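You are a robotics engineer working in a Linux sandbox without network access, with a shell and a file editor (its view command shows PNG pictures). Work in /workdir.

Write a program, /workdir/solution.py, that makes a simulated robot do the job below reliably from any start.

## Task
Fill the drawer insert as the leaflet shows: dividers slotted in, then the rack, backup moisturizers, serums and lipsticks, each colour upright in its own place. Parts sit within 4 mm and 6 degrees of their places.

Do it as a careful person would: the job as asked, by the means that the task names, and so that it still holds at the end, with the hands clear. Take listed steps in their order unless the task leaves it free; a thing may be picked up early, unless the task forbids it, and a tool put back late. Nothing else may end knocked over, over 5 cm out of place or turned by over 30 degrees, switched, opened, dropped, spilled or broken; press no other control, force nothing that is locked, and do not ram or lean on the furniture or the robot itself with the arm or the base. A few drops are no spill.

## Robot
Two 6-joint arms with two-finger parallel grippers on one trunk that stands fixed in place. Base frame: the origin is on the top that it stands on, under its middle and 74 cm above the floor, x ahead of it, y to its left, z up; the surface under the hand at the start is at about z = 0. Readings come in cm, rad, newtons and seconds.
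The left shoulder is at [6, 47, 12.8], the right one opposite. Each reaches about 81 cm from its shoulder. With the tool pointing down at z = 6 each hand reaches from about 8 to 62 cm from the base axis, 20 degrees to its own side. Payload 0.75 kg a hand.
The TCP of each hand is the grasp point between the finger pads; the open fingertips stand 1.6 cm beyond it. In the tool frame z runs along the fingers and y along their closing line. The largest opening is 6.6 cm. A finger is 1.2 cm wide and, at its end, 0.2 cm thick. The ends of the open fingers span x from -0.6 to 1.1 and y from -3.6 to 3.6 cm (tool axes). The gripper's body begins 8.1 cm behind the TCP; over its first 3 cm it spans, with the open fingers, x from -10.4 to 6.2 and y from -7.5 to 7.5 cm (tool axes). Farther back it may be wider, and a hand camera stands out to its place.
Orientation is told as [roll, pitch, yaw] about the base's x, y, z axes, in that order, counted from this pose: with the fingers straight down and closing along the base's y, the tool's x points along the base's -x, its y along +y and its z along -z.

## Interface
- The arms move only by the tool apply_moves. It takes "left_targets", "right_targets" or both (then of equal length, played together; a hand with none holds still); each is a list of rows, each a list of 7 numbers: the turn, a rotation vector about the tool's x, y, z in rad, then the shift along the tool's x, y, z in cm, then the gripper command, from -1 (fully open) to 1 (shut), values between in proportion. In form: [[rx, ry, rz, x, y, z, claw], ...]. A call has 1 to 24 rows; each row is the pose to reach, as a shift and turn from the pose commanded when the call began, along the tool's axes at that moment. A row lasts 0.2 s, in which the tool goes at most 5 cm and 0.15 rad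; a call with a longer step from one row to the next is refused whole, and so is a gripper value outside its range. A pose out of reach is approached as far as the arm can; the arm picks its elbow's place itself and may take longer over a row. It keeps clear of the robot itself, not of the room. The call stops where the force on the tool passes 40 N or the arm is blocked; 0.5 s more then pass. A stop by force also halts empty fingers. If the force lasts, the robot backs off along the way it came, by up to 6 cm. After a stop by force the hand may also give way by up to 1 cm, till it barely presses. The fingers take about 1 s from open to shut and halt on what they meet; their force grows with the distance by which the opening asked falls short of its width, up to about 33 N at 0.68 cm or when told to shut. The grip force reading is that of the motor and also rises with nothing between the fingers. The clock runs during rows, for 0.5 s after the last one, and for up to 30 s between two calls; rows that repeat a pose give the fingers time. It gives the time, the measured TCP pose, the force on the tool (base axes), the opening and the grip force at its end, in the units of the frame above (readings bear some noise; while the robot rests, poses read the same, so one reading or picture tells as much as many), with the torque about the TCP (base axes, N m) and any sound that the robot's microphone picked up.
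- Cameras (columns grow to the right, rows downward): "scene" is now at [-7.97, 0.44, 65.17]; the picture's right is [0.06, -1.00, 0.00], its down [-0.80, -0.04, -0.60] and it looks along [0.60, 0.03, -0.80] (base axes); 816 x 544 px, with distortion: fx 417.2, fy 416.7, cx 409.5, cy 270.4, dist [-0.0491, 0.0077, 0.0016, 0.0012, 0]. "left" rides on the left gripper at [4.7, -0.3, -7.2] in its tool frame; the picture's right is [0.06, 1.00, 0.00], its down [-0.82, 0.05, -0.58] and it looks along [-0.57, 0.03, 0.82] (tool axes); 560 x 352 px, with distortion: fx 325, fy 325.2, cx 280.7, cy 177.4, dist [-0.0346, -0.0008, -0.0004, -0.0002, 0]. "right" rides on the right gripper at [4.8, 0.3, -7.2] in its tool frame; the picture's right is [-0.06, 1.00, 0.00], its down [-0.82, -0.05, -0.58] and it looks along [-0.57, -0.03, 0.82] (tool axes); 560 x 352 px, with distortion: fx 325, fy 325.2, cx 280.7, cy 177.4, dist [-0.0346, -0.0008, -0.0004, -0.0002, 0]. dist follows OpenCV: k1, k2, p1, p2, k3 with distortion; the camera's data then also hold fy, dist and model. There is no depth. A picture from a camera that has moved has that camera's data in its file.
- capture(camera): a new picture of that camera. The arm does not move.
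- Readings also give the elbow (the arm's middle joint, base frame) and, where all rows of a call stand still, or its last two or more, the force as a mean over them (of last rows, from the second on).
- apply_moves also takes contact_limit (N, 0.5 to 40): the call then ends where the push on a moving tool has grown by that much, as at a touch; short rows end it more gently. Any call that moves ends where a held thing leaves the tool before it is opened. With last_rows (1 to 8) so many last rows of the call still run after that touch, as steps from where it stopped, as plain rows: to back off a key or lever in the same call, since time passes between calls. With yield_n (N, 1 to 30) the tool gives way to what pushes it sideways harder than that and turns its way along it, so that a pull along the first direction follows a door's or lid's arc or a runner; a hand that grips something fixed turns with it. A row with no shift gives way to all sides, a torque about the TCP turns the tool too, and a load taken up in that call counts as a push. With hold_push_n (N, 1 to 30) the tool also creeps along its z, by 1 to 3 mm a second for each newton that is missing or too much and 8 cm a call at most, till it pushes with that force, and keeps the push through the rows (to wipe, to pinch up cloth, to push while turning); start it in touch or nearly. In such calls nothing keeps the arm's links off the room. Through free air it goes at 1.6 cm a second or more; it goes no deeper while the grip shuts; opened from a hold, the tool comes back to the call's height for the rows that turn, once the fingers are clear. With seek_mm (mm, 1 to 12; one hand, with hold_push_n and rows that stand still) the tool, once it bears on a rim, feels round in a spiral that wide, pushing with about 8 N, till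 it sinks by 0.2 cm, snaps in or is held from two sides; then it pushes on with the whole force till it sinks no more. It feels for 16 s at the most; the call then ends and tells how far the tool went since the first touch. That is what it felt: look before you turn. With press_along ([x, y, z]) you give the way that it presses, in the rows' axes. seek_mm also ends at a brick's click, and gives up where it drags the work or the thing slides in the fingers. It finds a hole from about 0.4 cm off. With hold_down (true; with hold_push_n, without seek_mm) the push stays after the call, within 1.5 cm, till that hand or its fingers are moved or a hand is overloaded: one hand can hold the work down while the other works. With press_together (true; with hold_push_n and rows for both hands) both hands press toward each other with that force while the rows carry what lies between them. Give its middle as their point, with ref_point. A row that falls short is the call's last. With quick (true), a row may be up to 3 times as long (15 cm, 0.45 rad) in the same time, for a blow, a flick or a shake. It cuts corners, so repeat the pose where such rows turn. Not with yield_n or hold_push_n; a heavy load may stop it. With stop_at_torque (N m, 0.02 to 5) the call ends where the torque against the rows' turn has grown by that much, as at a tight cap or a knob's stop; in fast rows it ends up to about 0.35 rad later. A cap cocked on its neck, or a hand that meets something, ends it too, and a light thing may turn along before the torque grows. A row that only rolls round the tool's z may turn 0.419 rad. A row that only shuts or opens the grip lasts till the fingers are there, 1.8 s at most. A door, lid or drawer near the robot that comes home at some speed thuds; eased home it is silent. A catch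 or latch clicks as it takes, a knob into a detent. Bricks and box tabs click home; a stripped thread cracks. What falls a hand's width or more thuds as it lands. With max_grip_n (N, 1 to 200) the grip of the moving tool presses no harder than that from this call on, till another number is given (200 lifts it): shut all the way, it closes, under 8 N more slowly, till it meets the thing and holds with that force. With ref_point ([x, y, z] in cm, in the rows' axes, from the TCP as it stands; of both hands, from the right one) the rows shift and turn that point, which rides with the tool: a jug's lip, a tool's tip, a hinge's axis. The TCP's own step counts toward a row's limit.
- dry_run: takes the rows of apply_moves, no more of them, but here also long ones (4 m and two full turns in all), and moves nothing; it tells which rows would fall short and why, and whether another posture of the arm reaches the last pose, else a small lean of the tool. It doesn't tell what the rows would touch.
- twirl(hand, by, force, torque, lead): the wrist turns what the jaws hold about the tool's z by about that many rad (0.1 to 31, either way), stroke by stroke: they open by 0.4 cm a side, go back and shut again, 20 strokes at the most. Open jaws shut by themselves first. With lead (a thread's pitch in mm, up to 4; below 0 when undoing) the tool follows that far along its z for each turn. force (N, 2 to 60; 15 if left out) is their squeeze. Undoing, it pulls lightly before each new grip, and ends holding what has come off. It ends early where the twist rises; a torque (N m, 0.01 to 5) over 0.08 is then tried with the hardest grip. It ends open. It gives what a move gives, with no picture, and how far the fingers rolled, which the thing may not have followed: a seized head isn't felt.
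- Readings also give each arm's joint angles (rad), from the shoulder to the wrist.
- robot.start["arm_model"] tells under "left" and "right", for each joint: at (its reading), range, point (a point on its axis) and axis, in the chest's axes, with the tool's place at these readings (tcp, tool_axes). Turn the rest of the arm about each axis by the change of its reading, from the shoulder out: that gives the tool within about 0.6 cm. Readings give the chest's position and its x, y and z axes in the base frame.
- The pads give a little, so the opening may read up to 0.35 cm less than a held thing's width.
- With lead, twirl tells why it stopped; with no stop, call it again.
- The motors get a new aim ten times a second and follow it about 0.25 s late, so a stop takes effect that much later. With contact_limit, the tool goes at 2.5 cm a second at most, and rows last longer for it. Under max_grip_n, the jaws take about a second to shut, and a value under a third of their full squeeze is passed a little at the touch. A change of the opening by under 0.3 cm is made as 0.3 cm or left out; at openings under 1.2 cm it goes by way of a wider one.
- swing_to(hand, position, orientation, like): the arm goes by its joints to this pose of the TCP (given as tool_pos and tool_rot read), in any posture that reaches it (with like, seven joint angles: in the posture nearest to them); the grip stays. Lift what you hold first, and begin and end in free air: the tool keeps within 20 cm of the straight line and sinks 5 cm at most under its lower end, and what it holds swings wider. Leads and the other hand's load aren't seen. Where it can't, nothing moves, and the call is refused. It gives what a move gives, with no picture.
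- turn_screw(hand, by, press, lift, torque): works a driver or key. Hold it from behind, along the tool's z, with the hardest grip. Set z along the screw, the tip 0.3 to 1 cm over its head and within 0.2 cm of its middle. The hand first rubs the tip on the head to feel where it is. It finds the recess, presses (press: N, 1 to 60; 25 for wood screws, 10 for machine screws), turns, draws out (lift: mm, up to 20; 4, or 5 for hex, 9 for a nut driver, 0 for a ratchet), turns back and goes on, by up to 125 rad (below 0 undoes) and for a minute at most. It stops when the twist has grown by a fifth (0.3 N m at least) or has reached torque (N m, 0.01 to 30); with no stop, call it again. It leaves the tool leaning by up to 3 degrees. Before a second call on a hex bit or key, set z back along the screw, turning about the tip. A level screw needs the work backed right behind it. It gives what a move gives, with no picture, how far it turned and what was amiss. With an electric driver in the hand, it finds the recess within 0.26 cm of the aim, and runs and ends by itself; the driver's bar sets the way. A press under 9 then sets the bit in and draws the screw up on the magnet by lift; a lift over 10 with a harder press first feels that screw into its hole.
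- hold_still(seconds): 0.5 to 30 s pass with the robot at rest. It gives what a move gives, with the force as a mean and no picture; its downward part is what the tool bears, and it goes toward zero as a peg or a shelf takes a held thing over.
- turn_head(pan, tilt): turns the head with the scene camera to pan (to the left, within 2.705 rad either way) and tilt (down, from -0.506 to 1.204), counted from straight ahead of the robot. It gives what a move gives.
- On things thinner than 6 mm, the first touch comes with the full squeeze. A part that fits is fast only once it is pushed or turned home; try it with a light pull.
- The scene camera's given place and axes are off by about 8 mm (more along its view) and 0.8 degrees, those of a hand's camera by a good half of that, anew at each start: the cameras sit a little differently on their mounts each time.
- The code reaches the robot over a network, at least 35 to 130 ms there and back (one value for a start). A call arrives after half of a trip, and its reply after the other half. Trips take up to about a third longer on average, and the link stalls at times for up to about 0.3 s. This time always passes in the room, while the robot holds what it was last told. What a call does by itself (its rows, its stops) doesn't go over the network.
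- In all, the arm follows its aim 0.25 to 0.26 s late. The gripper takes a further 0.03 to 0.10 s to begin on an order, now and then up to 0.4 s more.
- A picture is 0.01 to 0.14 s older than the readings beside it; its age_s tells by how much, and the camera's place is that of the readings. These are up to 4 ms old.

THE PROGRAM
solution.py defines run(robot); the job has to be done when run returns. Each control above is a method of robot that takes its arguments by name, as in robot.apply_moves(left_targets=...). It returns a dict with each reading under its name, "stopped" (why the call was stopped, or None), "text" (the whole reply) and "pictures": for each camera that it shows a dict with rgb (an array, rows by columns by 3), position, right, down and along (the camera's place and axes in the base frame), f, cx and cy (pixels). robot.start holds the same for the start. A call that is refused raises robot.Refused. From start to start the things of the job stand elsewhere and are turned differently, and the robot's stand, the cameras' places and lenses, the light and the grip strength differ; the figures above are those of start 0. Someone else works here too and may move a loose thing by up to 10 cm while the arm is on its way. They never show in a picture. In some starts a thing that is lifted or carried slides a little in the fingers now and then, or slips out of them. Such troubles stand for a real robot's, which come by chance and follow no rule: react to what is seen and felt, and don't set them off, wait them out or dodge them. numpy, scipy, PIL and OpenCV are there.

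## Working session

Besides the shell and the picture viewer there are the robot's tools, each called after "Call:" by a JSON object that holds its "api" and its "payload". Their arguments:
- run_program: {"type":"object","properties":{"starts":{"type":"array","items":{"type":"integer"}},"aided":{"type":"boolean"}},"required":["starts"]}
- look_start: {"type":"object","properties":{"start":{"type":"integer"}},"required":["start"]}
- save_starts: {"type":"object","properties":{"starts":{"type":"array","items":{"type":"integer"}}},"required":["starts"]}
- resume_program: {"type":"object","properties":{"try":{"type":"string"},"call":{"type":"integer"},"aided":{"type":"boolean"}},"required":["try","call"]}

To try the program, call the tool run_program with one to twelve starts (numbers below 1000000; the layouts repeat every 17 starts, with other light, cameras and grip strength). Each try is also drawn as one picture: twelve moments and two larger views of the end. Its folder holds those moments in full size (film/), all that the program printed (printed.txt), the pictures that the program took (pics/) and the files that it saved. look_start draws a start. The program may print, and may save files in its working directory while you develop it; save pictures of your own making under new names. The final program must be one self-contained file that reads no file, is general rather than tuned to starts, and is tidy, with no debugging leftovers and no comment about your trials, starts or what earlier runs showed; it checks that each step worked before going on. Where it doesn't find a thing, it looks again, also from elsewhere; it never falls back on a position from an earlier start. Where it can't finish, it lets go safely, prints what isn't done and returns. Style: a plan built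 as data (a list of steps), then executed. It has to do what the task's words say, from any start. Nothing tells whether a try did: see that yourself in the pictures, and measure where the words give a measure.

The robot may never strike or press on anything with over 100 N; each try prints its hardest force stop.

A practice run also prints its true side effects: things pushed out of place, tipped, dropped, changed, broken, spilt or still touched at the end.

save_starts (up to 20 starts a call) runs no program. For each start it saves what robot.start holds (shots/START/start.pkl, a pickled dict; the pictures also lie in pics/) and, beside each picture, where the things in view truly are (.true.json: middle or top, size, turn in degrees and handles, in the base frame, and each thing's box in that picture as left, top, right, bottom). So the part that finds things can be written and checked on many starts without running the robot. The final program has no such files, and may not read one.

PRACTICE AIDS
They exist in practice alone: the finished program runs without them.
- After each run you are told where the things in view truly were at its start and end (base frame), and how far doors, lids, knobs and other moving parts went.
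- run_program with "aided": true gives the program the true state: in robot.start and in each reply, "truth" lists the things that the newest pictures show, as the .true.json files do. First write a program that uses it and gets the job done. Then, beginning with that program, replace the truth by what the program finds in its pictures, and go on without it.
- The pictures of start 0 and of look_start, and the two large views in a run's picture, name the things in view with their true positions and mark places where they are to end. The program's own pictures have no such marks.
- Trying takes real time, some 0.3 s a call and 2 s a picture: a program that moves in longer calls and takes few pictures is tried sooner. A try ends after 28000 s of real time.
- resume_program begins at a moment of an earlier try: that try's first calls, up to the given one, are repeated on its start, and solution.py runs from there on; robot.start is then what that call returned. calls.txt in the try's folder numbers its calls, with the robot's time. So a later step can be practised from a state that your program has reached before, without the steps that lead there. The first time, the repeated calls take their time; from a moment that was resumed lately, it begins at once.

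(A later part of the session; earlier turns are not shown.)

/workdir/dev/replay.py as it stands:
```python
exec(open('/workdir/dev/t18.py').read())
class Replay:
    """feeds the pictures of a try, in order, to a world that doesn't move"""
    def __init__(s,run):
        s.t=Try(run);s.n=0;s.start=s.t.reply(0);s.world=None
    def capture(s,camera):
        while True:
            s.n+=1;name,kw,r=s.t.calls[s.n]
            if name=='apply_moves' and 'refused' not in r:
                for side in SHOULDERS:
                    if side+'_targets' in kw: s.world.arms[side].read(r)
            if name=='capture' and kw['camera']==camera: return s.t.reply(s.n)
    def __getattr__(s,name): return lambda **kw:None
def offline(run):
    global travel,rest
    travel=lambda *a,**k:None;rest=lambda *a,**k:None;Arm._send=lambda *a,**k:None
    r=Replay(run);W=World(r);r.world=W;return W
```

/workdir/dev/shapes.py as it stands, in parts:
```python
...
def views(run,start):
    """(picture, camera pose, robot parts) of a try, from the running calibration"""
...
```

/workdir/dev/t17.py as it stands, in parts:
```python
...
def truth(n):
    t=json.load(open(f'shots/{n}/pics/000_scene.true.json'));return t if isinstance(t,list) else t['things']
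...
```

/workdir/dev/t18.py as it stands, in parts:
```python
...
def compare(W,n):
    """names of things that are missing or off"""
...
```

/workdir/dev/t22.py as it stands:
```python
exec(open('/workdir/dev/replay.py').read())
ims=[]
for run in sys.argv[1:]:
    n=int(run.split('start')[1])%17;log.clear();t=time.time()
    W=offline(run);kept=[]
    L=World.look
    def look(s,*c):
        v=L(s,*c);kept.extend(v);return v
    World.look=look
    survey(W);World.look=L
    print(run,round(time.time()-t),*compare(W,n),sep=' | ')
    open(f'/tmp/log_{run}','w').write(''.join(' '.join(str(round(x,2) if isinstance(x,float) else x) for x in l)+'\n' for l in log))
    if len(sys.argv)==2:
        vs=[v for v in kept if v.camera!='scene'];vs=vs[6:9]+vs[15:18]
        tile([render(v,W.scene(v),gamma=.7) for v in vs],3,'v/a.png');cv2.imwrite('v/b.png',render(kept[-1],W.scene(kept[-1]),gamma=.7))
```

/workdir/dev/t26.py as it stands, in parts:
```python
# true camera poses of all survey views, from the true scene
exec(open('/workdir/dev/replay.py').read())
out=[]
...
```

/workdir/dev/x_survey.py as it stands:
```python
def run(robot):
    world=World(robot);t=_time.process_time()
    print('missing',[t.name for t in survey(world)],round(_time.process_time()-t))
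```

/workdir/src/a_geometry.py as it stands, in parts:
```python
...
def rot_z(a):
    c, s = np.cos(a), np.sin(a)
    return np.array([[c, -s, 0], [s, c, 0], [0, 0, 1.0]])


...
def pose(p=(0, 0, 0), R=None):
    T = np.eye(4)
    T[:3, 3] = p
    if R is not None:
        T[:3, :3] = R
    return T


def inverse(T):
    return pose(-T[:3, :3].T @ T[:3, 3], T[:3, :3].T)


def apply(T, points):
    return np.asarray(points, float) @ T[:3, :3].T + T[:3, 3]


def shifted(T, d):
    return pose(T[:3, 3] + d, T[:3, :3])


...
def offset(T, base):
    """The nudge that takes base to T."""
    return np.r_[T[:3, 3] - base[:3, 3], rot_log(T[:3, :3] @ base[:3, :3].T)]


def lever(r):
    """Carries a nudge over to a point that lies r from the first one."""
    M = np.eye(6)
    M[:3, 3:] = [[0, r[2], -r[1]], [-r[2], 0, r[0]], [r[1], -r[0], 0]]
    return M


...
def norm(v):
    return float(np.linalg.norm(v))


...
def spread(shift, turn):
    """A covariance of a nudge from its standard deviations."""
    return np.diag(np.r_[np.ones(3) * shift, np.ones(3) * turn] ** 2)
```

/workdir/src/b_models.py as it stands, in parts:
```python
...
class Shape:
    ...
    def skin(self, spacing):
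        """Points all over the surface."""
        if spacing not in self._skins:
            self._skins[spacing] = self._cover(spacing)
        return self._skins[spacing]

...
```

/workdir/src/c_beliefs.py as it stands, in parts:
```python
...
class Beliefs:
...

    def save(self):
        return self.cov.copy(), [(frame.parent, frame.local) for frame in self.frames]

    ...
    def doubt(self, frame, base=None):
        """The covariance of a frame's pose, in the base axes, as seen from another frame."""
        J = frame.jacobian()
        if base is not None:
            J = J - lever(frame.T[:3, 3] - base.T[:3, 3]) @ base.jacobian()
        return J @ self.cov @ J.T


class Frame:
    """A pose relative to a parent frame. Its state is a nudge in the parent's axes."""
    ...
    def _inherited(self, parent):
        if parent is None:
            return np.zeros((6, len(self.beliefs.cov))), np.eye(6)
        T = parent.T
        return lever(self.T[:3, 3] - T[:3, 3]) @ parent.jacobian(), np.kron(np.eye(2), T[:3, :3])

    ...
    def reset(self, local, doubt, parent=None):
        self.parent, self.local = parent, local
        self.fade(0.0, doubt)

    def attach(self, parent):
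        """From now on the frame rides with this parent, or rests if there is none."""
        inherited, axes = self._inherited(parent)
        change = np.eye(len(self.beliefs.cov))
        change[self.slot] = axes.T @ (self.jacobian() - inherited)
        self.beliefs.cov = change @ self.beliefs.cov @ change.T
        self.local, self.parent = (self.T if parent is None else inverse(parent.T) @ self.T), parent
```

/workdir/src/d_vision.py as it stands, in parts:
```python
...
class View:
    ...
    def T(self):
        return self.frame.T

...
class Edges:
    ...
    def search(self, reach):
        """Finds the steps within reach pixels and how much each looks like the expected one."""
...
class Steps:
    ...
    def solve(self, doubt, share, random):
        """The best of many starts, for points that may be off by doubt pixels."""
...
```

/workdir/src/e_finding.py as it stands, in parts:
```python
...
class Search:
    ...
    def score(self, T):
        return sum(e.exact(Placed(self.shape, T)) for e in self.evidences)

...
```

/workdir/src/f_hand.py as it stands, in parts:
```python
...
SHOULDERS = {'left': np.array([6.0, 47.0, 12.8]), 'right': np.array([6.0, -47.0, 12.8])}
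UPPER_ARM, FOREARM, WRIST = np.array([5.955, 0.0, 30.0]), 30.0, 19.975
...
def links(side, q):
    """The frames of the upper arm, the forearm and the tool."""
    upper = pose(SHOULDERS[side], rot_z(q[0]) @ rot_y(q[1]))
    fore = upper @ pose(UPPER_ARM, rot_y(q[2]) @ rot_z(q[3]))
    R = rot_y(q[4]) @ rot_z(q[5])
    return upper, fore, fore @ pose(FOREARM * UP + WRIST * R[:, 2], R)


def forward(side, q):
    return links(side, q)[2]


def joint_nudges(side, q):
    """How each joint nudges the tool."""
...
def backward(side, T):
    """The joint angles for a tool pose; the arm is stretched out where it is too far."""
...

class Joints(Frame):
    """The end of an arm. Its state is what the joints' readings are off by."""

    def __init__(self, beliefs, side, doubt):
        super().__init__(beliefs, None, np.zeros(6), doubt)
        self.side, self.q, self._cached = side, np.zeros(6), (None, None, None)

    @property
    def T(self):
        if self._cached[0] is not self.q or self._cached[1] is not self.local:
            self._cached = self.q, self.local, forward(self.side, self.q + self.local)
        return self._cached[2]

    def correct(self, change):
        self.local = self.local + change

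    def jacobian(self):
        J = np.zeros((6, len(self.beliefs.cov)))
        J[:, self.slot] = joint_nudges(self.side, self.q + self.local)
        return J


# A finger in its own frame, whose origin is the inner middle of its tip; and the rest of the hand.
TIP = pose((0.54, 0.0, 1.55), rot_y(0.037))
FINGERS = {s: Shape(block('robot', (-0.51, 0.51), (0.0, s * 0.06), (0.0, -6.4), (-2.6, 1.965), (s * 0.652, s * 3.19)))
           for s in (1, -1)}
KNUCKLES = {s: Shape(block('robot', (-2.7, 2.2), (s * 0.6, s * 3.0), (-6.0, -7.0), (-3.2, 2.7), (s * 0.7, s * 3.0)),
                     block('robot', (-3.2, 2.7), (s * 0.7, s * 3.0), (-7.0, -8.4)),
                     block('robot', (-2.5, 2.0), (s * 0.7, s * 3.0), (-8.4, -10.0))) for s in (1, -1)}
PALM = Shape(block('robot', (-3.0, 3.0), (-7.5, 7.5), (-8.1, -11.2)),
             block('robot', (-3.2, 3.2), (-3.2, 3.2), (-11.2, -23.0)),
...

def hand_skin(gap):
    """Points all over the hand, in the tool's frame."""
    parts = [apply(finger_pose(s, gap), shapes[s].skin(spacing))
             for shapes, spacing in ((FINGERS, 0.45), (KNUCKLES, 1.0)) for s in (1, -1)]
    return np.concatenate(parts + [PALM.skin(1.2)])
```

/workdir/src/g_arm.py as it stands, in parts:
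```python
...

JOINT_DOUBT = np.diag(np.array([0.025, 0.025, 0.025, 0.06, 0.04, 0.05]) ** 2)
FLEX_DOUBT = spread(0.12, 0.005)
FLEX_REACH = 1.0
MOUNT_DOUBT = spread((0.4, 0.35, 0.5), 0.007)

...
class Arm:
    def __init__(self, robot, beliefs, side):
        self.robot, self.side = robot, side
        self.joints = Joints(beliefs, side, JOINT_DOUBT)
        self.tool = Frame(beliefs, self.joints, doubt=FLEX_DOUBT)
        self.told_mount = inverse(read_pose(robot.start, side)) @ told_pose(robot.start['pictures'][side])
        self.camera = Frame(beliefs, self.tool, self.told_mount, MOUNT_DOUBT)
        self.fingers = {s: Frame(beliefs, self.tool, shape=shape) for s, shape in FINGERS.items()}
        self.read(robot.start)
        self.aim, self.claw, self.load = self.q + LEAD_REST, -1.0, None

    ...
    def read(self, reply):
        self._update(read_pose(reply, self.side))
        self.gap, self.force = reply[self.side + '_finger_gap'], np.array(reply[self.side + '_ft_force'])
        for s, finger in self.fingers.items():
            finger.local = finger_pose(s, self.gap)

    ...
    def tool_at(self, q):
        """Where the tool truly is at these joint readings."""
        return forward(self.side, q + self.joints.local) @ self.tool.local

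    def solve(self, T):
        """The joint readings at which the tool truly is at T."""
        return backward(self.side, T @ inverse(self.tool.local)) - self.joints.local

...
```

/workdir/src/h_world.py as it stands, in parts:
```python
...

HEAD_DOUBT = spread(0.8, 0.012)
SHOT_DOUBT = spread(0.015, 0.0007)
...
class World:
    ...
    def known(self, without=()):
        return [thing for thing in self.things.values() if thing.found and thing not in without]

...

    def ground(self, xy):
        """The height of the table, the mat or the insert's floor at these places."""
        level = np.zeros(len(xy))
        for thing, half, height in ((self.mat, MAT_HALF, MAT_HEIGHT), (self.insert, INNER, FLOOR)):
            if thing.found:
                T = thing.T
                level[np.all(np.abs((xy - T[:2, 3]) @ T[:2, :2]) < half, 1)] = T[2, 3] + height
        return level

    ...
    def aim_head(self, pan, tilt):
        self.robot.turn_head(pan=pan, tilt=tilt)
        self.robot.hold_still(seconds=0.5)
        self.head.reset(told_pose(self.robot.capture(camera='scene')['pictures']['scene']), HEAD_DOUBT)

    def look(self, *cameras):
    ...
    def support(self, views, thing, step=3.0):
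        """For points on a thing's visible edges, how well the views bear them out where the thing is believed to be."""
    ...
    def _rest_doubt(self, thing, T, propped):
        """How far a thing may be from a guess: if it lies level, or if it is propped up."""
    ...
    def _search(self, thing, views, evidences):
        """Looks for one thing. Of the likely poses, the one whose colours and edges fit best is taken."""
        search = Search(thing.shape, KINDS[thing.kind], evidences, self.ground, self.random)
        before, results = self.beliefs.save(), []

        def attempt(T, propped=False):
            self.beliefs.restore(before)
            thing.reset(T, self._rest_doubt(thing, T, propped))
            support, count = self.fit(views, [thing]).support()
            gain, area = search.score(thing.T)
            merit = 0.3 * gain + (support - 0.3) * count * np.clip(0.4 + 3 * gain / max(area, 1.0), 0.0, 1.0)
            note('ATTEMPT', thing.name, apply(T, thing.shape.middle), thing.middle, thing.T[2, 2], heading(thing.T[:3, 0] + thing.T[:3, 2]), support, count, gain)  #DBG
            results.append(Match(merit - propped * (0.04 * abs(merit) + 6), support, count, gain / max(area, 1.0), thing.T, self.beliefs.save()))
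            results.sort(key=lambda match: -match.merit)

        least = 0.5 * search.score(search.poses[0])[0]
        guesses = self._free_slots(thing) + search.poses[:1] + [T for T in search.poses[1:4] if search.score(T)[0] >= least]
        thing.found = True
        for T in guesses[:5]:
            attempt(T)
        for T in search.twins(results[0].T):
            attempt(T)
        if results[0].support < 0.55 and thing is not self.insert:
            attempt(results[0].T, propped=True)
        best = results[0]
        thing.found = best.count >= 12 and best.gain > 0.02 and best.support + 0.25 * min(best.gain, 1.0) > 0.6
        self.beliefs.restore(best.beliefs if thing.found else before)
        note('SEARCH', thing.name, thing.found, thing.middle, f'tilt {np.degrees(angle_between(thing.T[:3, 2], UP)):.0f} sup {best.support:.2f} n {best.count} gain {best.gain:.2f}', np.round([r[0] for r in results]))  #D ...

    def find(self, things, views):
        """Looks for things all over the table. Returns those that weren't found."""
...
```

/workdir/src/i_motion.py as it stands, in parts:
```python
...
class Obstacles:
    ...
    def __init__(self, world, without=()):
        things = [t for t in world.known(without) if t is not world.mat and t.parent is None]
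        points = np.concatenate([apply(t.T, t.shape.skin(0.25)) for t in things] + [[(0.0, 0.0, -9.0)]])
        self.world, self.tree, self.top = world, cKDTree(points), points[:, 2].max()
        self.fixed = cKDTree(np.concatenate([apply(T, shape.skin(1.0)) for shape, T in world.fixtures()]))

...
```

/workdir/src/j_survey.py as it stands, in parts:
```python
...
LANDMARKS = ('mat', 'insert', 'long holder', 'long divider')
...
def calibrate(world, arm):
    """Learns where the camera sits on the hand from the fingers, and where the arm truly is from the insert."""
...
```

```bash
cd /workdir; cat > dev/t27.py <<'E'
exec(open('/workdir/dev/lib.py').read())
D=[d for f in('/tmp/c1.pkl','/tmp/c2.pkl') for d in pickle.load(open(f,'rb')) if d['sup']>.6]
pickle.dump(D,open('dev/truecams.pkl','wb'))
def torque(side,q):
    up,fo,to=links(side,q);J=joint_nudges(side,q);tau=np.zeros(6)
    for p,m,n in((apply(up,UPPER_ARM/2),1.0,2),(fo[:3,3],.6,2),(apply(fo,(0,0,15)),.7,4),(apply(fo,(0,0,30)),.5,4),(apply(to,(-1,0,-12)),.9,6)):
        tau[:n]+=-m*9.8*(lever(p-to[:3,3])@J)[2,:n]/100
    return tau
def rows(d,model):
    side,q=d['side'],d['q'];T=forward(side,q);C=d['told'];Jq=lever(C[:3,3]-T[:3,3])@joint_nudges(side,q);R=np.kron(np.eye(2),T[:3,:3])
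    cols=[(Jq,np.sqrt(np.diag(JOINT_DOUBT))),(R,np.sqrt(np.diag(MOUNT_DOUBT)))]
    if 'g' in model: cols.append((Jq*torque(side,q),np.array([0,.004,.006,.02,.02,.02])))
    if 'b' in model: cols.append((lever(C[:3,3]-SHOULDERS[side]),np.array([.3,.3,.3,.01,.01,.01])))
    if 'k' in model: cols.append((Jq*(q-[0,0,1.6,0,1.3,0]),np.ones(6)*.02))
    if 't' in model: cols.append((R@lever(d['mount'][:3,3]),np.array([.3,.3,.3,.03,.03,.03])))
    if 'w' in model: cols.append((lever(C[:3,3]-T[:3,3]),np.array([.4,.4,.4,.03,.03,.03])))
    return np.hstack([c*s for c,s in cols])
for model in['','g','b','k','t','w','gb','gk','gw','gbk','gbkw']:
    res=[];ev=0;xs=[];loo=[]
    for key in dict.fromkeys((d['run'],d['side']) for d in D):
        G=[d for d in D if(d['run'],d['side'])==key];A=np.vstack([rows(d,model) for d in G]);y=np.concatenate([offset(d['true'],d['told']) for d in G])
        N=np.zeros((len(y),len(y)))
        for i,d in enumerate(G): N[6*i:6*i+6,6*i:6*i+6]=d['cov']*2+spread(.06,.002)
        K=A@A.T+N;a=np.linalg.solve(K,y);ev+=-.5*y@a-.5*np.linalg.slogdet(K)[1];xs.append(A.T@a);Ki=np.linalg.inv(K)
        for i,d in enumerate(G):
            s=slice(6*i,6*i+6);r=np.linalg.solve(Ki[s,s],a[s]);loo.append(np.r_[(lever(d['true'][:3,2]*32)@r)[:3],r[:3],r[3:]*57.3])
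    loo=np.array(loo);print(f'{model:5s}',round(ev),'LOO rms at target',np.sqrt((loo[:,:3]**2).mean(0)).round(2),'cam',np.sqrt((loo[:,3:]**2).mean(0)).round(2),'median',np.median(np.linalg.norm(loo[:,:3],axis=1)).round(2))
    if model in('','g','gbkw'): xs=np.array(xs);print('  mean',xs.mean(0).round(1),'\n  std ',xs.std(0).round(1))
E
export OMP_NUM_THREADS=1; python3 dev/t27.py
```

```text
      3079 LOO rms at target [0.14 0.18 0.12] cam [0.18 0.21 0.16 0.3  0.29 0.14] median 0.16
  mean [ 0.1 -0.1  0.2 -0.1 -0.  -0.2 -0.  -0.1 -0.  -0.   0.2 -0. ] 
  std  [0.5 0.3 0.3 0.6 0.6 0.8 0.9 0.9 0.9 0.8 0.7 0.1]
g     3024 LOO rms at target [0.14 0.18 0.14] cam [0.17 0.22 0.16 0.33 0.27 0.14] median 0.18
  mean [ 0.1 -0.1  0.1 -0.1  0.  -0.2 -0.  -0.1  0.1 -0.1  0.1 -0.   0.  -0.   0.   0.2  0.2 -0. ] 
  std  [0.5 0.5 0.4 0.6 0.6 0.8 0.9 0.9 0.8 0.8 0.7 0.1 0.  0.1 0.1 0.7 0.7 0. ]
b     3237 LOO rms at target [0.08 0.1  0.1 ] cam [0.15 0.17 0.13 0.26 0.26 0.13] median 0.09
k     2922 LOO rms at target [0.17 0.18 0.15] cam [0.19 0.22 0.16 0.34 0.28 0.19] median 0.21
t     3000 LOO rms at target [0.14 0.18 0.12] cam [0.18 0.21 0.16 0.3  0.3  0.15] median 0.16
w     3131 LOO rms at target [0.09 0.1  0.12] cam [0.15 0.17 0.15 0.29 0.27 0.13] median 0.11
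gb    3140 LOO rms at target [0.09 0.11 0.11] cam [0.15 0.18 0.13 0.28 0.25 0.14] median 0.1
gk    2884 LOO rms at target [0.17 0.18 0.15] cam [0.19 0.22 0.16 0.34 0.28 0.19] median 0.2
gw    3036 LOO rms at target [0.1  0.11 0.14] cam [0.16 0.18 0.15 0.31 0.29 0.14] median 0.12
gbk   2950 LOO rms at target [0.11 0.13 0.11] cam [0.16 0.19 0.13 0.28 0.25 0.16] median 0.13
gbkw  2827 LOO rms at target [0.11 0.14 0.12] cam [0.18 0.19 0.14 0.32 0.3  0.16] median 0.15
  mean [ 0.  -0.1  0.  -0.1  0.1 -0.2 -0.1 -0.1  0.3 -0.   0.2 -0.   0.  -0.   0.   0.1  0.1 -0.   0.1  0.   0.1 -0.   0.3  0.   0.   0.  -0.  -0.2 -0.1 -0.   0.1  0.   0.1
  0.  -0.   0.1] 
  std  [0.4 0.2 0.1 0.6 0.6 0.8 0.8 0.8 0.7 0.6 0.5 0.1 0.  0.1 0.1 0.2 0.1 0.  0.5 0.2 0.2 0.3 0.4 0.2 0.1 0.1 0.2 0.2 0.1 0.  0.6 0.3 0.3 0.1 0.1 0.2]
```

```bash
cd /workdir; python3 - <<'E'
s=open('dev/t27.py').read();s=s[:s.index("for model in")]
s+='''
keys=list(dict.fromkeys((d['run'],d['side']) for d in D));P=[]
for key in keys:
    G=[d for d in D if(d['run'],d['side'])==key];A=np.vstack([rows(d,'b') for d in G]);y=np.concatenate([offset(d['true'],d['told']) for d in G])
    N=np.zeros((len(y),len(y)))
    for i,d in enumerate(G): N[6*i:6*i+6,6*i:6*i+6]=d['cov']*2+spread(.05,.0015)
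    P.append((A,y,N))
v=np.ones(18);m=np.zeros(18);sig=np.r_[np.sqrt(np.diag(JOINT_DOUBT)),np.sqrt(np.diag(MOUNT_DOUBT)),[.3,.3,.3,.01,.01,.01]]
for it in range(150):
    xs=[];cs=[]
    for A,y,N in P:
        C=np.linalg.inv(np.diag(1/v)+A.T@np.linalg.solve(N,A));xs.append(C@A.T@np.linalg.solve(N,y));cs.append(np.diag(C))
    xs=np.array(xs);v=(xs**2).mean(0)+np.mean(cs,0)
np.set_printoptions(precision=4);print((np.sqrt(v)*sig).reshape(3,6));print((xs.mean(0)*sig).reshape(3,6));print((np.abs(xs).max(0)*sig).reshape(3,6))
L=np.array([x for x,k in zip(xs,keys) if k[1]=='left']);R=np.array([x for x,k in zip(xs,keys) if k[1]=='right']);print(np.array([np.corrcoef(L[:,k],R[:,k])[0,1] for k in range(18)]).round(1))
'''
open('dev/t28.py','w').write(s)
E
python3 dev/t28.py
```

```text
[[0.0083 0.004  0.0013 0.0351 0.0259 0.042 ]
 [0.3498 0.3151 0.4123 0.005  0.0049 0.0056]
 [0.4979 0.1982 0.0314 0.0021 0.0046 0.0072]]
[[ 0.0008 -0.0019  0.0001 -0.0065  0.0031 -0.0107]
 [-0.0179 -0.0373  0.0575 -0.      0.0011 -0.0001]
 [ 0.0586  0.0117  0.0001  0.0003  0.0024  0.0006]]
[[0.018  0.0067 0.0007 0.1068 0.0663 0.0864]
 [0.7978 0.8051 0.7844 0.0112 0.0089 0.0022]
 [1.401  0.3571 0.0081 0.003  0.0082 0.0136]]
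[ 0.2  0.1  0.3  0.2  0.  -0.3 -0.3 -0.4 -0.3  0.2  0.3 -0.5 -0.1 -0.1 -0.3  0.1  0.1  0.2]
```

```bash
cd /workdir; python3 - <<'E'
p='src/f_hand.py';s=open(p).read()
old=s[s.index("class Joints"):s.index("# A finger in its own frame")]
new='''class Joints(Frame):
    """The end of an arm. Its state is what the joints' readings are off by; its parent is the arm's foot."""

    def __init__(self, foot, side, doubt):
        super().__init__(foot.beliefs, foot, np.zeros(6), doubt)
        self.side, self.q, self._cached = side, np.zeros(6), ((None,) * 3, None)

    def at(self, q):
        return self.parent.T @ shifted(forward(self.side, q + self.local), -SHOULDERS[self.side])

    def solve(self, T):
        return backward(self.side, shifted(inverse(self.parent.T) @ T, SHOULDERS[self.side])) - self.local

    @property
    def T(self):
        state = self.q, self.local, self.parent.local
        if any(now is not then for now, then in zip(state, self._cached[0])):
            self._cached = state, self.at(self.q)
        return self._cached[1]

    def correct(self, change):
        self.local = self.local + change

    def jacobian(self):
        J = self._inherited(self.parent)[0]
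        J[:, self.slot] = joint_nudges(self.side, self.q + self.local)
        return J


'''
s=s.replace(old,new).replace("\n\n\n\n\ndef hand_skin","\n\n\ndef hand_skin")
open(p,'w').write(s)
p='src/g_arm.py';s=open(p).read()
s=s.replace("JOINT_DOUBT = np.diag(np.array([0.025, 0.025, 0.025, 0.06, 0.04, 0.05]) ** 2)\nFLEX_DOUBT = spread(0.12, 0.005)","FOOT_DOUBT = spread((0.55, 0.3, 0.15), (0.003, 0.005, 0.007))\nJOINT_DOUBT = spread((0.009, 0.007, 0.006), (0.04, 0.03, 0.045))\nFLEX_DOUBT = spread(0.1, 0.004)")
s=s.replace("MOUNT_DOUBT = spread((0.4, 0.35, 0.5), 0.007)","MOUNT_DOUBT = spread((0.35, 0.35, 0.45), 0.006)")
s=s.replace("Joints(beliefs, side, JOINT_DOUBT)","Joints(Frame(beliefs, None, pose(SHOULDERS[side]), FOOT_DOUBT), side, JOINT_DOUBT)")
s=s.replace("return forward(self.side, q + self.joints.local) @ self.tool.local","return self.joints.at(q) @ self.tool.local")
s=s.replace("return backward(self.side, T @ inverse(self.tool.local)) - self.joints.local","return self.joints.solve(T @ inverse(self.tool.local))")
open(p,'w').write(s)
p='src/h_world.py';s=open(p).read()
s=s.replace("HEAD_DOUBT = spread(0.8, 0.012)","HEAD_DOUBT = spread(0.9, 0.013)")
open(p,'w').write(s)
p='dev/t22.py';s=open(p).read()
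s=s.replace("print(run,round(time.time()-t),*compare(W,n),sep=' | ')","print(run[4:],round(time.time()-t),(W.insert.middle-truth(n)[0]['centre']).round(1),*[f'{l[2]:.2f}/{l[4]:.0f}' for l in log if l[0]=='CALIBRATE'],'|',' | '.join(compare(W,n)))")
open(p,'w').write(s)
E
cat > dev/all22.sh <<'E'
export OMP_NUM_THREADS=1; cd /workdir
(python3 dev/t22.py 009_start{18,19,20,22,23,24,26} 008_start{0,8} > /tmp/o1 2>&1 &  python3 dev/t22.py 009_start{21,29,30,32} 008_start{10,11,14,16} >/tmp/o2 2>&1; wait; cat /tmp/o1 /tmp/o2)
E
bash dev/all22.sh
```

```text
start18 34 [ 1.8  0.  -0. ] 0.70/5 0.84/4 0.77/4 0.84/5 0.80/3 0.76/3 | yellow serum off [ 2.7  1.2 -2.7] tilt 90/0 yaw 0 | black lipstick MISSING
start19 32 [-0.4 -0.5 -0.1] 0.72/2 0.78/2 0.60/4 0.75/2 0.72/2 0.77/3 | long divider off [-3.4 -0.1 -0. ] tilt 0/0 yaw 0 | short divider off [-0.1 -7.1  0. ] tilt 0/0 yaw 0 | short divider off [-0.1 -3.6  0. ] tilt 0/0 yaw 0
start20 35 [ 0.2 -1.1 -0. ] 0.68/4 0.85/3 0.77/2 0.67/3 0.81/3 0.66/2 | 
start22 34 [-0.1  0.2 -0. ] 0.68/4 0.82/3 0.68/2 0.79/4 0.80/3 0.73/2 | short divider off [ 0.  -3.5  0. ] tilt 0/0 yaw 0
start23 35 [-0.1  0.2 -0.1] 0.60/3 0.84/2 0.61/1 0.77/3 0.77/1 0.80/1 | long divider off [ 3.4  0.  -0. ] tilt 0/0 yaw 0 | short divider off [-0.1 -3.5  0. ] tilt 0/0 yaw -0 | black lipstick MISSING
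start24 35 [-1.   0.9 -0.1] 0.74/4 0.87/4 0.74/3 0.66/3 0.84/3 0.71/4 | 
start26 34 [ 0.7 -0.6 -0. ] 0.69/4 0.82/3 0.70/2 0.77/3 0.79/3 0.70/2 | yellow serum off [ 2.3  2.2 -2.7] tilt 91/0 yaw 0
start0 35 [ 0.8 -0.5 -0. ] 0.55/3 0.70/3 0.62/2 0.70/3 0.78/3 0.65/2 | yellow serum off [-0.3 -0.4  0.7] tilt 5/0 yaw 0
start8 33 [ 0.7 -0.  -0. ] 0.70/3 0.86/3 0.76/2 0.73/4 0.80/3 0.69/2 | 
start21 31 [-0.9  0.9 -0.1] 0.72/4 0.82/3 0.67/2 0.71/3 0.84/3 0.78/3 | black serum MISSING | black lipstick MISSING
start29 35 [-0.7  0.8  0.1] 0.67/3 0.80/3 0.73/2 0.61/3 0.72/2 0.60/3 | short divider off [ -3.1 -22.8   0. ] tilt 1/0 yaw - | short divider off [ -3.1 -19.3   0. ] tilt 1/0 yaw - | short divider off [ -3.1 -15.8   0. ] tilt 1/0 yaw - | white jar MISSING | rack MISSING | short holder MISSING
start30 34 [ 1.3  0.3 -0. ] 0.72/3 0.75/3 0.68/2 0.73/5 0.80/3 0.65/2 | 
start32 34 [-0.3  0.6 -0. ] 0.65/3 0.81/3 0.60/2 0.74/3 0.79/2 0.76/3 | 
start10 35 [-0.2 -0.1 -0. ] 0.68/2 0.85/3 0.77/2 0.70/3 0.81/3 0.69/2 | blue jar off [ 0.2  0.4 -0.4] tilt 6/21 yaw 0
start11 35 [-1.9  0.  -0. ] 0.63/3 0.76/3 0.73/2 0.61/5 0.72/2 0.79/3 | 
start14 35 [ 1.  -0.4 -0. ] 0.59/5 0.82/3 0.70/3 0.69/4 0.79/3 0.64/3 | 
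start16 36 [ 1.3  0.1 -0. ] 0.68/5 0.83/2 0.71/2 0.82/4 0.82/2 0.77/3 | 
```

```bash
cd /workdir; cat > dev/t21.py <<'E'
exec(open('/workdir/dev/replay.py').read())
F0=World.fit
np.set_printoptions(precision=2)
def show(d): return np.r_[d[:3],np.degrees(d[3:])]
def fit(s,views,things,rounds=3,tries=1):
    things=list(things);F=F0(s,views,things,rounds,tries);c=views[0].camera
    if c!='scene' and s.insert in things:
        a=s.arms[c];print(' ',c[0],f'{F.support()[0]:.2f} {norm(F.moved):.1f}','ins',show(offset(s.insert.T,TI))[:3],np.sqrt(np.diag(s.beliefs.doubt(s.insert)))[:3],'foot',show(offset(a.joints.parent.T,pose(SHOULDERS[c]))),'mount',show(offset(a.camera.local,a.told_mount))[:3])
    return F
World.fit=fit
for run in sys.argv[1:]:
    n=int(run.split('start')[1])%17;tr=truth(n)[0];TI=pose((*tr['centre'][:2],.9),rot_z(np.radians(tr['yaw']+90)))
    W=offline(run);W.aim_head(0,0);v=W.look('scene');W.find([t for t in W.things.values() if t.kind in LANDMARKS],v);print(run,show(offset(W.insert.T,TI)),show(np.sqrt(np.diag(W.beliefs.doubt(W.insert)))))
    for a in W.arms.values(): calibrate(W,a);[W.look(a.side) for _ in range(3)]
E
export OMP_NUM_THREADS=1; python3 dev/t21.py 009_start18 009_start30
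```

```text
009_start18 [ 2.49  0.3  -0.01  0.27 -0.47 -0.14] [0.23 0.24 0.25 0.68 0.54 0.67]
  l 0.70 5.4 ins [2.37 0.36 0.35] [0.19 0.22 0.11] foot [ 1.26 -0.    0.03 -0.02  0.1   0.39] mount [ 0.79 -0.18  0.12]
  l 0.84 4.1 ins [2.29 0.36 0.27] [0.19 0.22 0.08] foot [ 1.45  0.12 -0.01  0.04 -0.04  0.41] mount [ 0.79 -0.18  0.12]
  l 0.77 3.9 ins [2.25 0.44 0.22] [0.19 0.21 0.07] foot [ 1.71  0.06 -0.03  0.11 -0.29  0.4 ] mount [ 0.79 -0.18  0.12]
  r 0.84 4.6 ins [2.05 0.17 0.24] [0.18 0.19 0.06] foot [ 1.6   0.52  0.1  -0.01  0.06 -0.17] mount [-0.13 -0.06  0.34]
  r 0.80 3.0 ins [2.02 0.16 0.23] [0.18 0.19 0.06] foot [ 1.78  0.41  0.07 -0.07 -0.1  -0.16] mount [-0.13 -0.06  0.34]
  r 0.76 2.7 ins [2.01 0.18 0.2 ] [0.18 0.19 0.05] foot [ 1.82  0.37  0.06 -0.12 -0.27 -0.2 ] mount [-0.13 -0.05  0.34]
009_start30 [ 1.93  0.46  0.11 -0.05 -0.6   0.63] [0.23 0.24 0.23 0.64 0.51 0.65]
  l 0.72 3.1 ins [1.76 0.51 0.16] [0.19 0.22 0.11] foot [ 1.02  0.02  0.03 -0.02  0.09  0.26] mount [-0.11  0.51  0.21]
  l 0.75 2.9 ins [1.76 0.53 0.17] [0.19 0.22 0.08] foot [ 1.28 -0.04  0.01 -0.02  0.04  0.39] mount [-0.11  0.51  0.21]
  l 0.68 1.9 ins [1.74 0.54 0.12] [0.19 0.21 0.07] foot [ 1.36 -0.12  0.01 -0.02 -0.01  0.41] mount [-0.11  0.51  0.21]
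  r 0.73 4.5 ins [1.58 0.27 0.11] [0.18 0.19 0.06] foot [ 1.31  0.48  0.06 -0.03  0.06 -0.02] mount [ 1.03 -0.37 -0.7 ]
  r 0.80 2.9 ins [1.57 0.28 0.12] [0.18 0.19 0.06] foot [ 1.43  0.44  0.04 -0.08 -0.04 -0.08] mount [ 1.03 -0.36 -0.7 ]
  r 0.65 2.1 ins [1.55 0.28 0.1 ] [0.18 0.19 0.06] foot [ 1.5   0.39  0.03 -0.12 -0.19 -0.09] mount [ 1.03 -0.36 -0.7 ]
```

```bash
cd /workdir; python3 - <<'E'
p='src/c_beliefs.py';s=open(p).read()
s=s.replace('''    def save(self):''','''    def observe(self, J, miss, noise):
        """Takes in that J times the change of the states is miss, give or take noise (a covariance)."""
        gain = self.cov @ J.T @ np.linalg.inv(J @ self.cov @ J.T + noise)
        self.cov = self.cov - gain @ J @ self.cov
        self.cov = (self.cov + self.cov.T) / 2
        self.correct(gain @ miss)

    def save(self):''')
s=s.replace('''    def attach(self, parent):''','''    def unpin(self, guess, doubt):
        """Takes back a guess of the place on the table. It came from the cameras, so it says nothing about them."""
        self.beliefs.observe(self.jacobian()[:2], (guess - self.T)[:2, 3], -1.03 * doubt[:2, :2])

    def attach(self, parent):''')
open(p,'w').write(s)
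p='src/h_world.py';s=open(p).read()
s=s.replace('''            thing.reset(T, self._rest_doubt(thing, T, propped))
            support, count = self.fit(views, [thing]).support()
            gain, area = search.score(thing.T)
''','''            doubt = self._rest_doubt(thing, T, propped)
            thing.reset(T, doubt)
            support, count = self.fit(views, [thing]).support()
            thing.unpin(T, doubt)
            gain, area = search.score(thing.T)
            if np.mean(taken.query(apply(thing.T, thing.shape.skin(1.0)), distance_upper_bound=0.4)[0] < 0.4) > 0.4:
                support = gain = 0.0
''')
s=s.replace('''        before, results = self.beliefs.save(), []

        def attempt''','''        before, results, taken = self.beliefs.save(), [], cKDTree(self.skins([thing]))

        def attempt''')
s=s.replace('''    def ground(self, xy):''','''    def skins(self, without=()):
        """Points all over the things that rest on the table or the mat."""
        things = [t for t in self.known(without) if t is not self.mat and t.parent is None]
        return np.concatenate([apply(t.T, t.shape.skin(0.25)) for t in things] + [[(0.0, 0.0, -9.0)]])

    def ground(self, xy):''')
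open(p,'w').write(s)
p='src/i_motion.py';s=open(p).read()
s=s.replace('''        things = [t for t in world.known(without) if t is not world.mat and t.parent is None]
        points = np.concatenate([apply(t.T, t.shape.skin(0.25)) for t in things] + [[(0.0, 0.0, -9.0)]])
''','''        points = world.skins(without)
''')
open(p,'w').write(s)
E
bash dev/all22.sh
```

```text
start18 33 [-0.2 -0.1 -0. ] 0.65/3 0.85/3 0.76/2 0.84/2 0.81/2 0.77/3 | yellow serum off [ 2.3  1.1 -2. ] tilt 87/0 yaw 0 | black lipstick MISSING
start19 32 [-0.   0.2 -0.1] 0.70/2 0.81/3 0.66/2 0.72/4 0.78/3 0.77/2 | 
start20 32 [-0.2 -0.8 -0. ] 0.68/4 0.84/2 0.78/2 0.67/4 0.81/3 0.67/2 | 
start22 32 [-0.1  0.1 -0. ] 0.68/4 0.82/3 0.68/2 0.79/4 0.79/3 0.73/2 | short divider off [-0.  -3.5  0. ] tilt 0/0 yaw -0
start23 35 [-0.  -0.4 -0.1] 0.60/3 0.84/2 0.60/2 0.77/2 0.77/1 0.80/2 | long divider off [ 3.4  0.1 -0. ] tilt 0/0 yaw 0 | short divider off [-0.2 -3.5  0. ] tilt 0/0 yaw -1 | long holder MISSING
start24 37 [ 0.6  0.  -0. ] 0.76/4 0.87/3 0.76/2 0.68/3 0.84/2 0.71/3 | short divider off [ 0.  -3.5  0. ] tilt 0/0 yaw 0
start26 34 [-0.  -0.4 -0. ] 0.67/4 0.83/3 0.70/2 0.77/3 0.79/3 0.70/2 | 
start0 39 [ 0.4 -0.1 -0.1] 0.55/3 0.70/2 0.62/2 0.71/3 0.78/3 0.64/2 | brown serum off [-0.2 -0.1  0.4] tilt 80/90 yaw 0
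start8 39 [-0.4  0.  -0. ] 0.70/3 0.86/2 0.76/2 0.73/4 0.80/2 0.68/2 | 
start21 30 [-0.9  0.5 -0.1] 0.73/4 0.81/3 0.67/2 0.71/3 0.83/3 0.77/3 | black serum MISSING
start29 33 [ 0.2 -0.1  0. ] 0.66/2 0.80/2 0.73/2 0.59/2 0.72/3 0.60/3 | short divider off [  0.3 -22.8  -0.2] tilt 5/0 yaw 1 | short divider off [  0.3 -19.3  -0.2] tilt 5/0 yaw 1 | short divider off [  0.3 -15.8  -0.2] tilt 5/0 yaw 1 | white jar off [ -1.8 -77.3  -0.3] tilt 94/0 yaw 0 | rack MISSING | short holder MISSING
start30 32 [-0.1  0.  -0. ] 0.73/2 0.74/3 0.68/2 0.73/3 0.80/2 0.67/2 | 
start32 32 [-0.5  0.4 -0. ] 0.66/2 0.81/3 0.62/2 0.73/3 0.80/2 0.76/3 | 
start10 36 [-0.2  0.  -0. ] 0.69/3 0.85/3 0.77/2 0.70/3 0.82/2 0.68/2 | blue jar off [ 0.2  0.4 -0.3] tilt 6/21 yaw 0
start11 37 [-0.4  0.2 -0. ] 0.63/4 0.74/4 0.72/2 0.66/5 0.69/3 0.78/3 | 
start14 35 [-0.3 -0.1 -0. ] 0.59/4 0.82/3 0.70/3 0.70/3 0.79/3 0.65/2 | brown serum off [-0.1  0.1  0.3] tilt 5/0 yaw 0
start16 40 [-0.3  0.2 -0.1] 0.69/3 0.83/2 0.71/2 0.82/2 0.81/2 0.78/3 | 
```

```bash
cd /workdir; cp -r src bak/src_003; grep -h "short divider [23]" /tmp/log_009_start22 | cut -c15-; grep -h "^long" /tmp/log_009_start23; grep -h "^rack\|^mat" /tmp/log_009_start29;  grep -h "^yellow" /tmp/log_009_start18; export OMP_NUM_THREADS=1; python3 dev/t22.py 009_start29
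```

```text
2 [ 43.62  -14.073   2.308] [ 43.565 -14.127   2.32 ] 1.0 -0.0 0.76 144 0.76
2 [ 43.622 -17.573   2.309] [ 43.552 -17.633   2.327] 1.0 -0.0 0.82 146 8.05
2 [ 43.054 -17.751   2.3  ] [ 43.558 -17.65    2.324] 1.0 3.14 0.77 150 8.4
2 [ 43.123 -17.766   2.3  ] [ 43.543 -17.636   2.319] 1.0 -0.0 0.81 147 8.24
2 [ 43.552 -17.633   2.327] [ 43.574 -17.655   2.345] 1.0 3.14 0.76 146 8.27
2 True [ 43.552 -17.633   2.327] tilt 0 sup 0.82 n 146 gain 0.20 [78. 77. 72. 69. 31.]
3 [ 43.639 -14.095   2.297] [ 43.578 -14.135   2.306] 1.0 -0.0 0.77 144 0.27
3 [ 43.158 -27.499   2.3  ] [ 43.387 -29.517   2.314] 1.0 0.0 0.36 269 -2.13
3 [ 43.047 -27.545   2.3  ] [ 43.134 -29.528   2.318] 1.0 3.14 0.37 267 -2.58
3 [ 43.578 -14.135   2.306] [ 43.599 -14.159   2.318] 1.0 3.13 0.7 146 0.04
3 False [0.  0.  1.4] tilt 0 sup 0.77 n 144 gain 0.01 [29. 24.  4.  4.]
der 2 [721.4 673.5]
der 3 [-1.8  2.3]
long holder [ 37.568 -34.324   2.3  ] [ 38.175 -34.965   2.208] 1.0 -3.12 0.34 142 65.16
long holder [ 38.175 -34.965   2.208] [ 38.462 -35.106   2.096] 0.99 -3.07 0.36 148 70.1
long holder False [0.  0.  1.4] tilt 0 sup 0.34 n 142 gain 0.70 [26. 23.]
long divider 1 [ 37.324 -33.11    2.3  ] [ 37.213 -32.184   2.289] 1.0 -3.14 0.44 73 14.67
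long divider 1 [ 37.174 -35.975   2.3  ] [ 38.213 -36.085   2.302] 1.0 0.01 0.4 85 52.79
long divider 1 [25.814  6.191  2.3  ] [25.216  6.195  2.3  ] 1.0 1.57 0.81 110 16.84
long divider 1 True [25.216  6.195  2.3  ] tilt 0 sup 0.81 n 110 gain 0.43 [61. 25. 14.]
long divider 2 [ 37.64  -33.291   2.3  ] [ 36.919 -32.522   2.209] 1.0 3.14 0.48 71 28.06
long divider 2 [ 36.843 -36.233   2.3  ] [ 36.778 -36.281   2.3  ] 1.0 0.01 0.39 93 47.88
long divider 2 [ 36.778 -36.281   2.3  ] [ 37.628 -36.428   2.267] 1.0 0.01 0.44 85 42.91
long divider 2 True [ 36.778 -36.281   2.3  ] tilt 0 sup 0.39 n 93 gain 1.14 [22. 21. 18.]
long holder [23.597  5.476  2.3  ] [23.525  5.219  2.299] 1.0 -1.58 0.0 765 0.0
long holder [23.525  5.219  2.299] [23.519  5.212  2.302] 1.0 -1.58 0.0 772 0.0
long holder False [0.  0.  1.4] tilt 0 sup 0.00 n 765 gain 0.00 [ -92. -102.]
mat [34.722  5.602] 0.62
mat [35.496  5.168] 0.71
rack [ 37.271 -34.384   2.975] [ 36.862 -34.487   2.987] 1.0 -3.14 0.41 881 317.88
rack [ 31.662 -34.502   2.993] [ 31.295 -34.645   3.142] 1.0 3.12 0.3 878 212.78
rack [ 42.062 -34.472   2.98 ] [ 42.198 -34.461   2.964] 1.0 -3.14 0.37 788 234.91
rack [ 36.862 -34.487   2.987] [ 36.853 -34.506   3.183] 1.0 -3.14 0.41 885 321.19
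rack False [0.    0.    2.075] tilt 0 sup 0.41 n 881 gain 0.75 [189. 180. 129.  65.]
yellow serum [45.731 46.781  2.69 ] [45.914 46.68   3.456] 0.03 -2.65 0.29 95 11.11
yellow serum [48.803 48.207  3.456] [48.542 48.037  3.428] 0.06 0.49 0.48 76 30.33
yellow serum [48.542 48.037  3.428] [47.813 47.8    4.162] 0.22 0.5 0.5 83 27.68
yellow serum True [48.542 48.037  3.428] tilt 87 sup 0.48 n 76 gain 0.72 [23. 18.  2.]
start29 40 [ 0.2 -0.1  0. ] 0.66/2 0.80/2 0.73/2 0.59/2 0.72/3 0.60/3 | short divider off [  0.3 -22.8  -0.2] tilt 5/0 yaw 1 | short divider off [  0.3 -19.3  -0.2] tilt 5/0 yaw 1 | short divider off [  0.3 -15.8  -0.2] tilt 5/0 yaw 1 | white jar off [ -1.8 -77.3  -0.3] tilt 94/0 yaw 0 | rack MISSING | short holder MISSING
```

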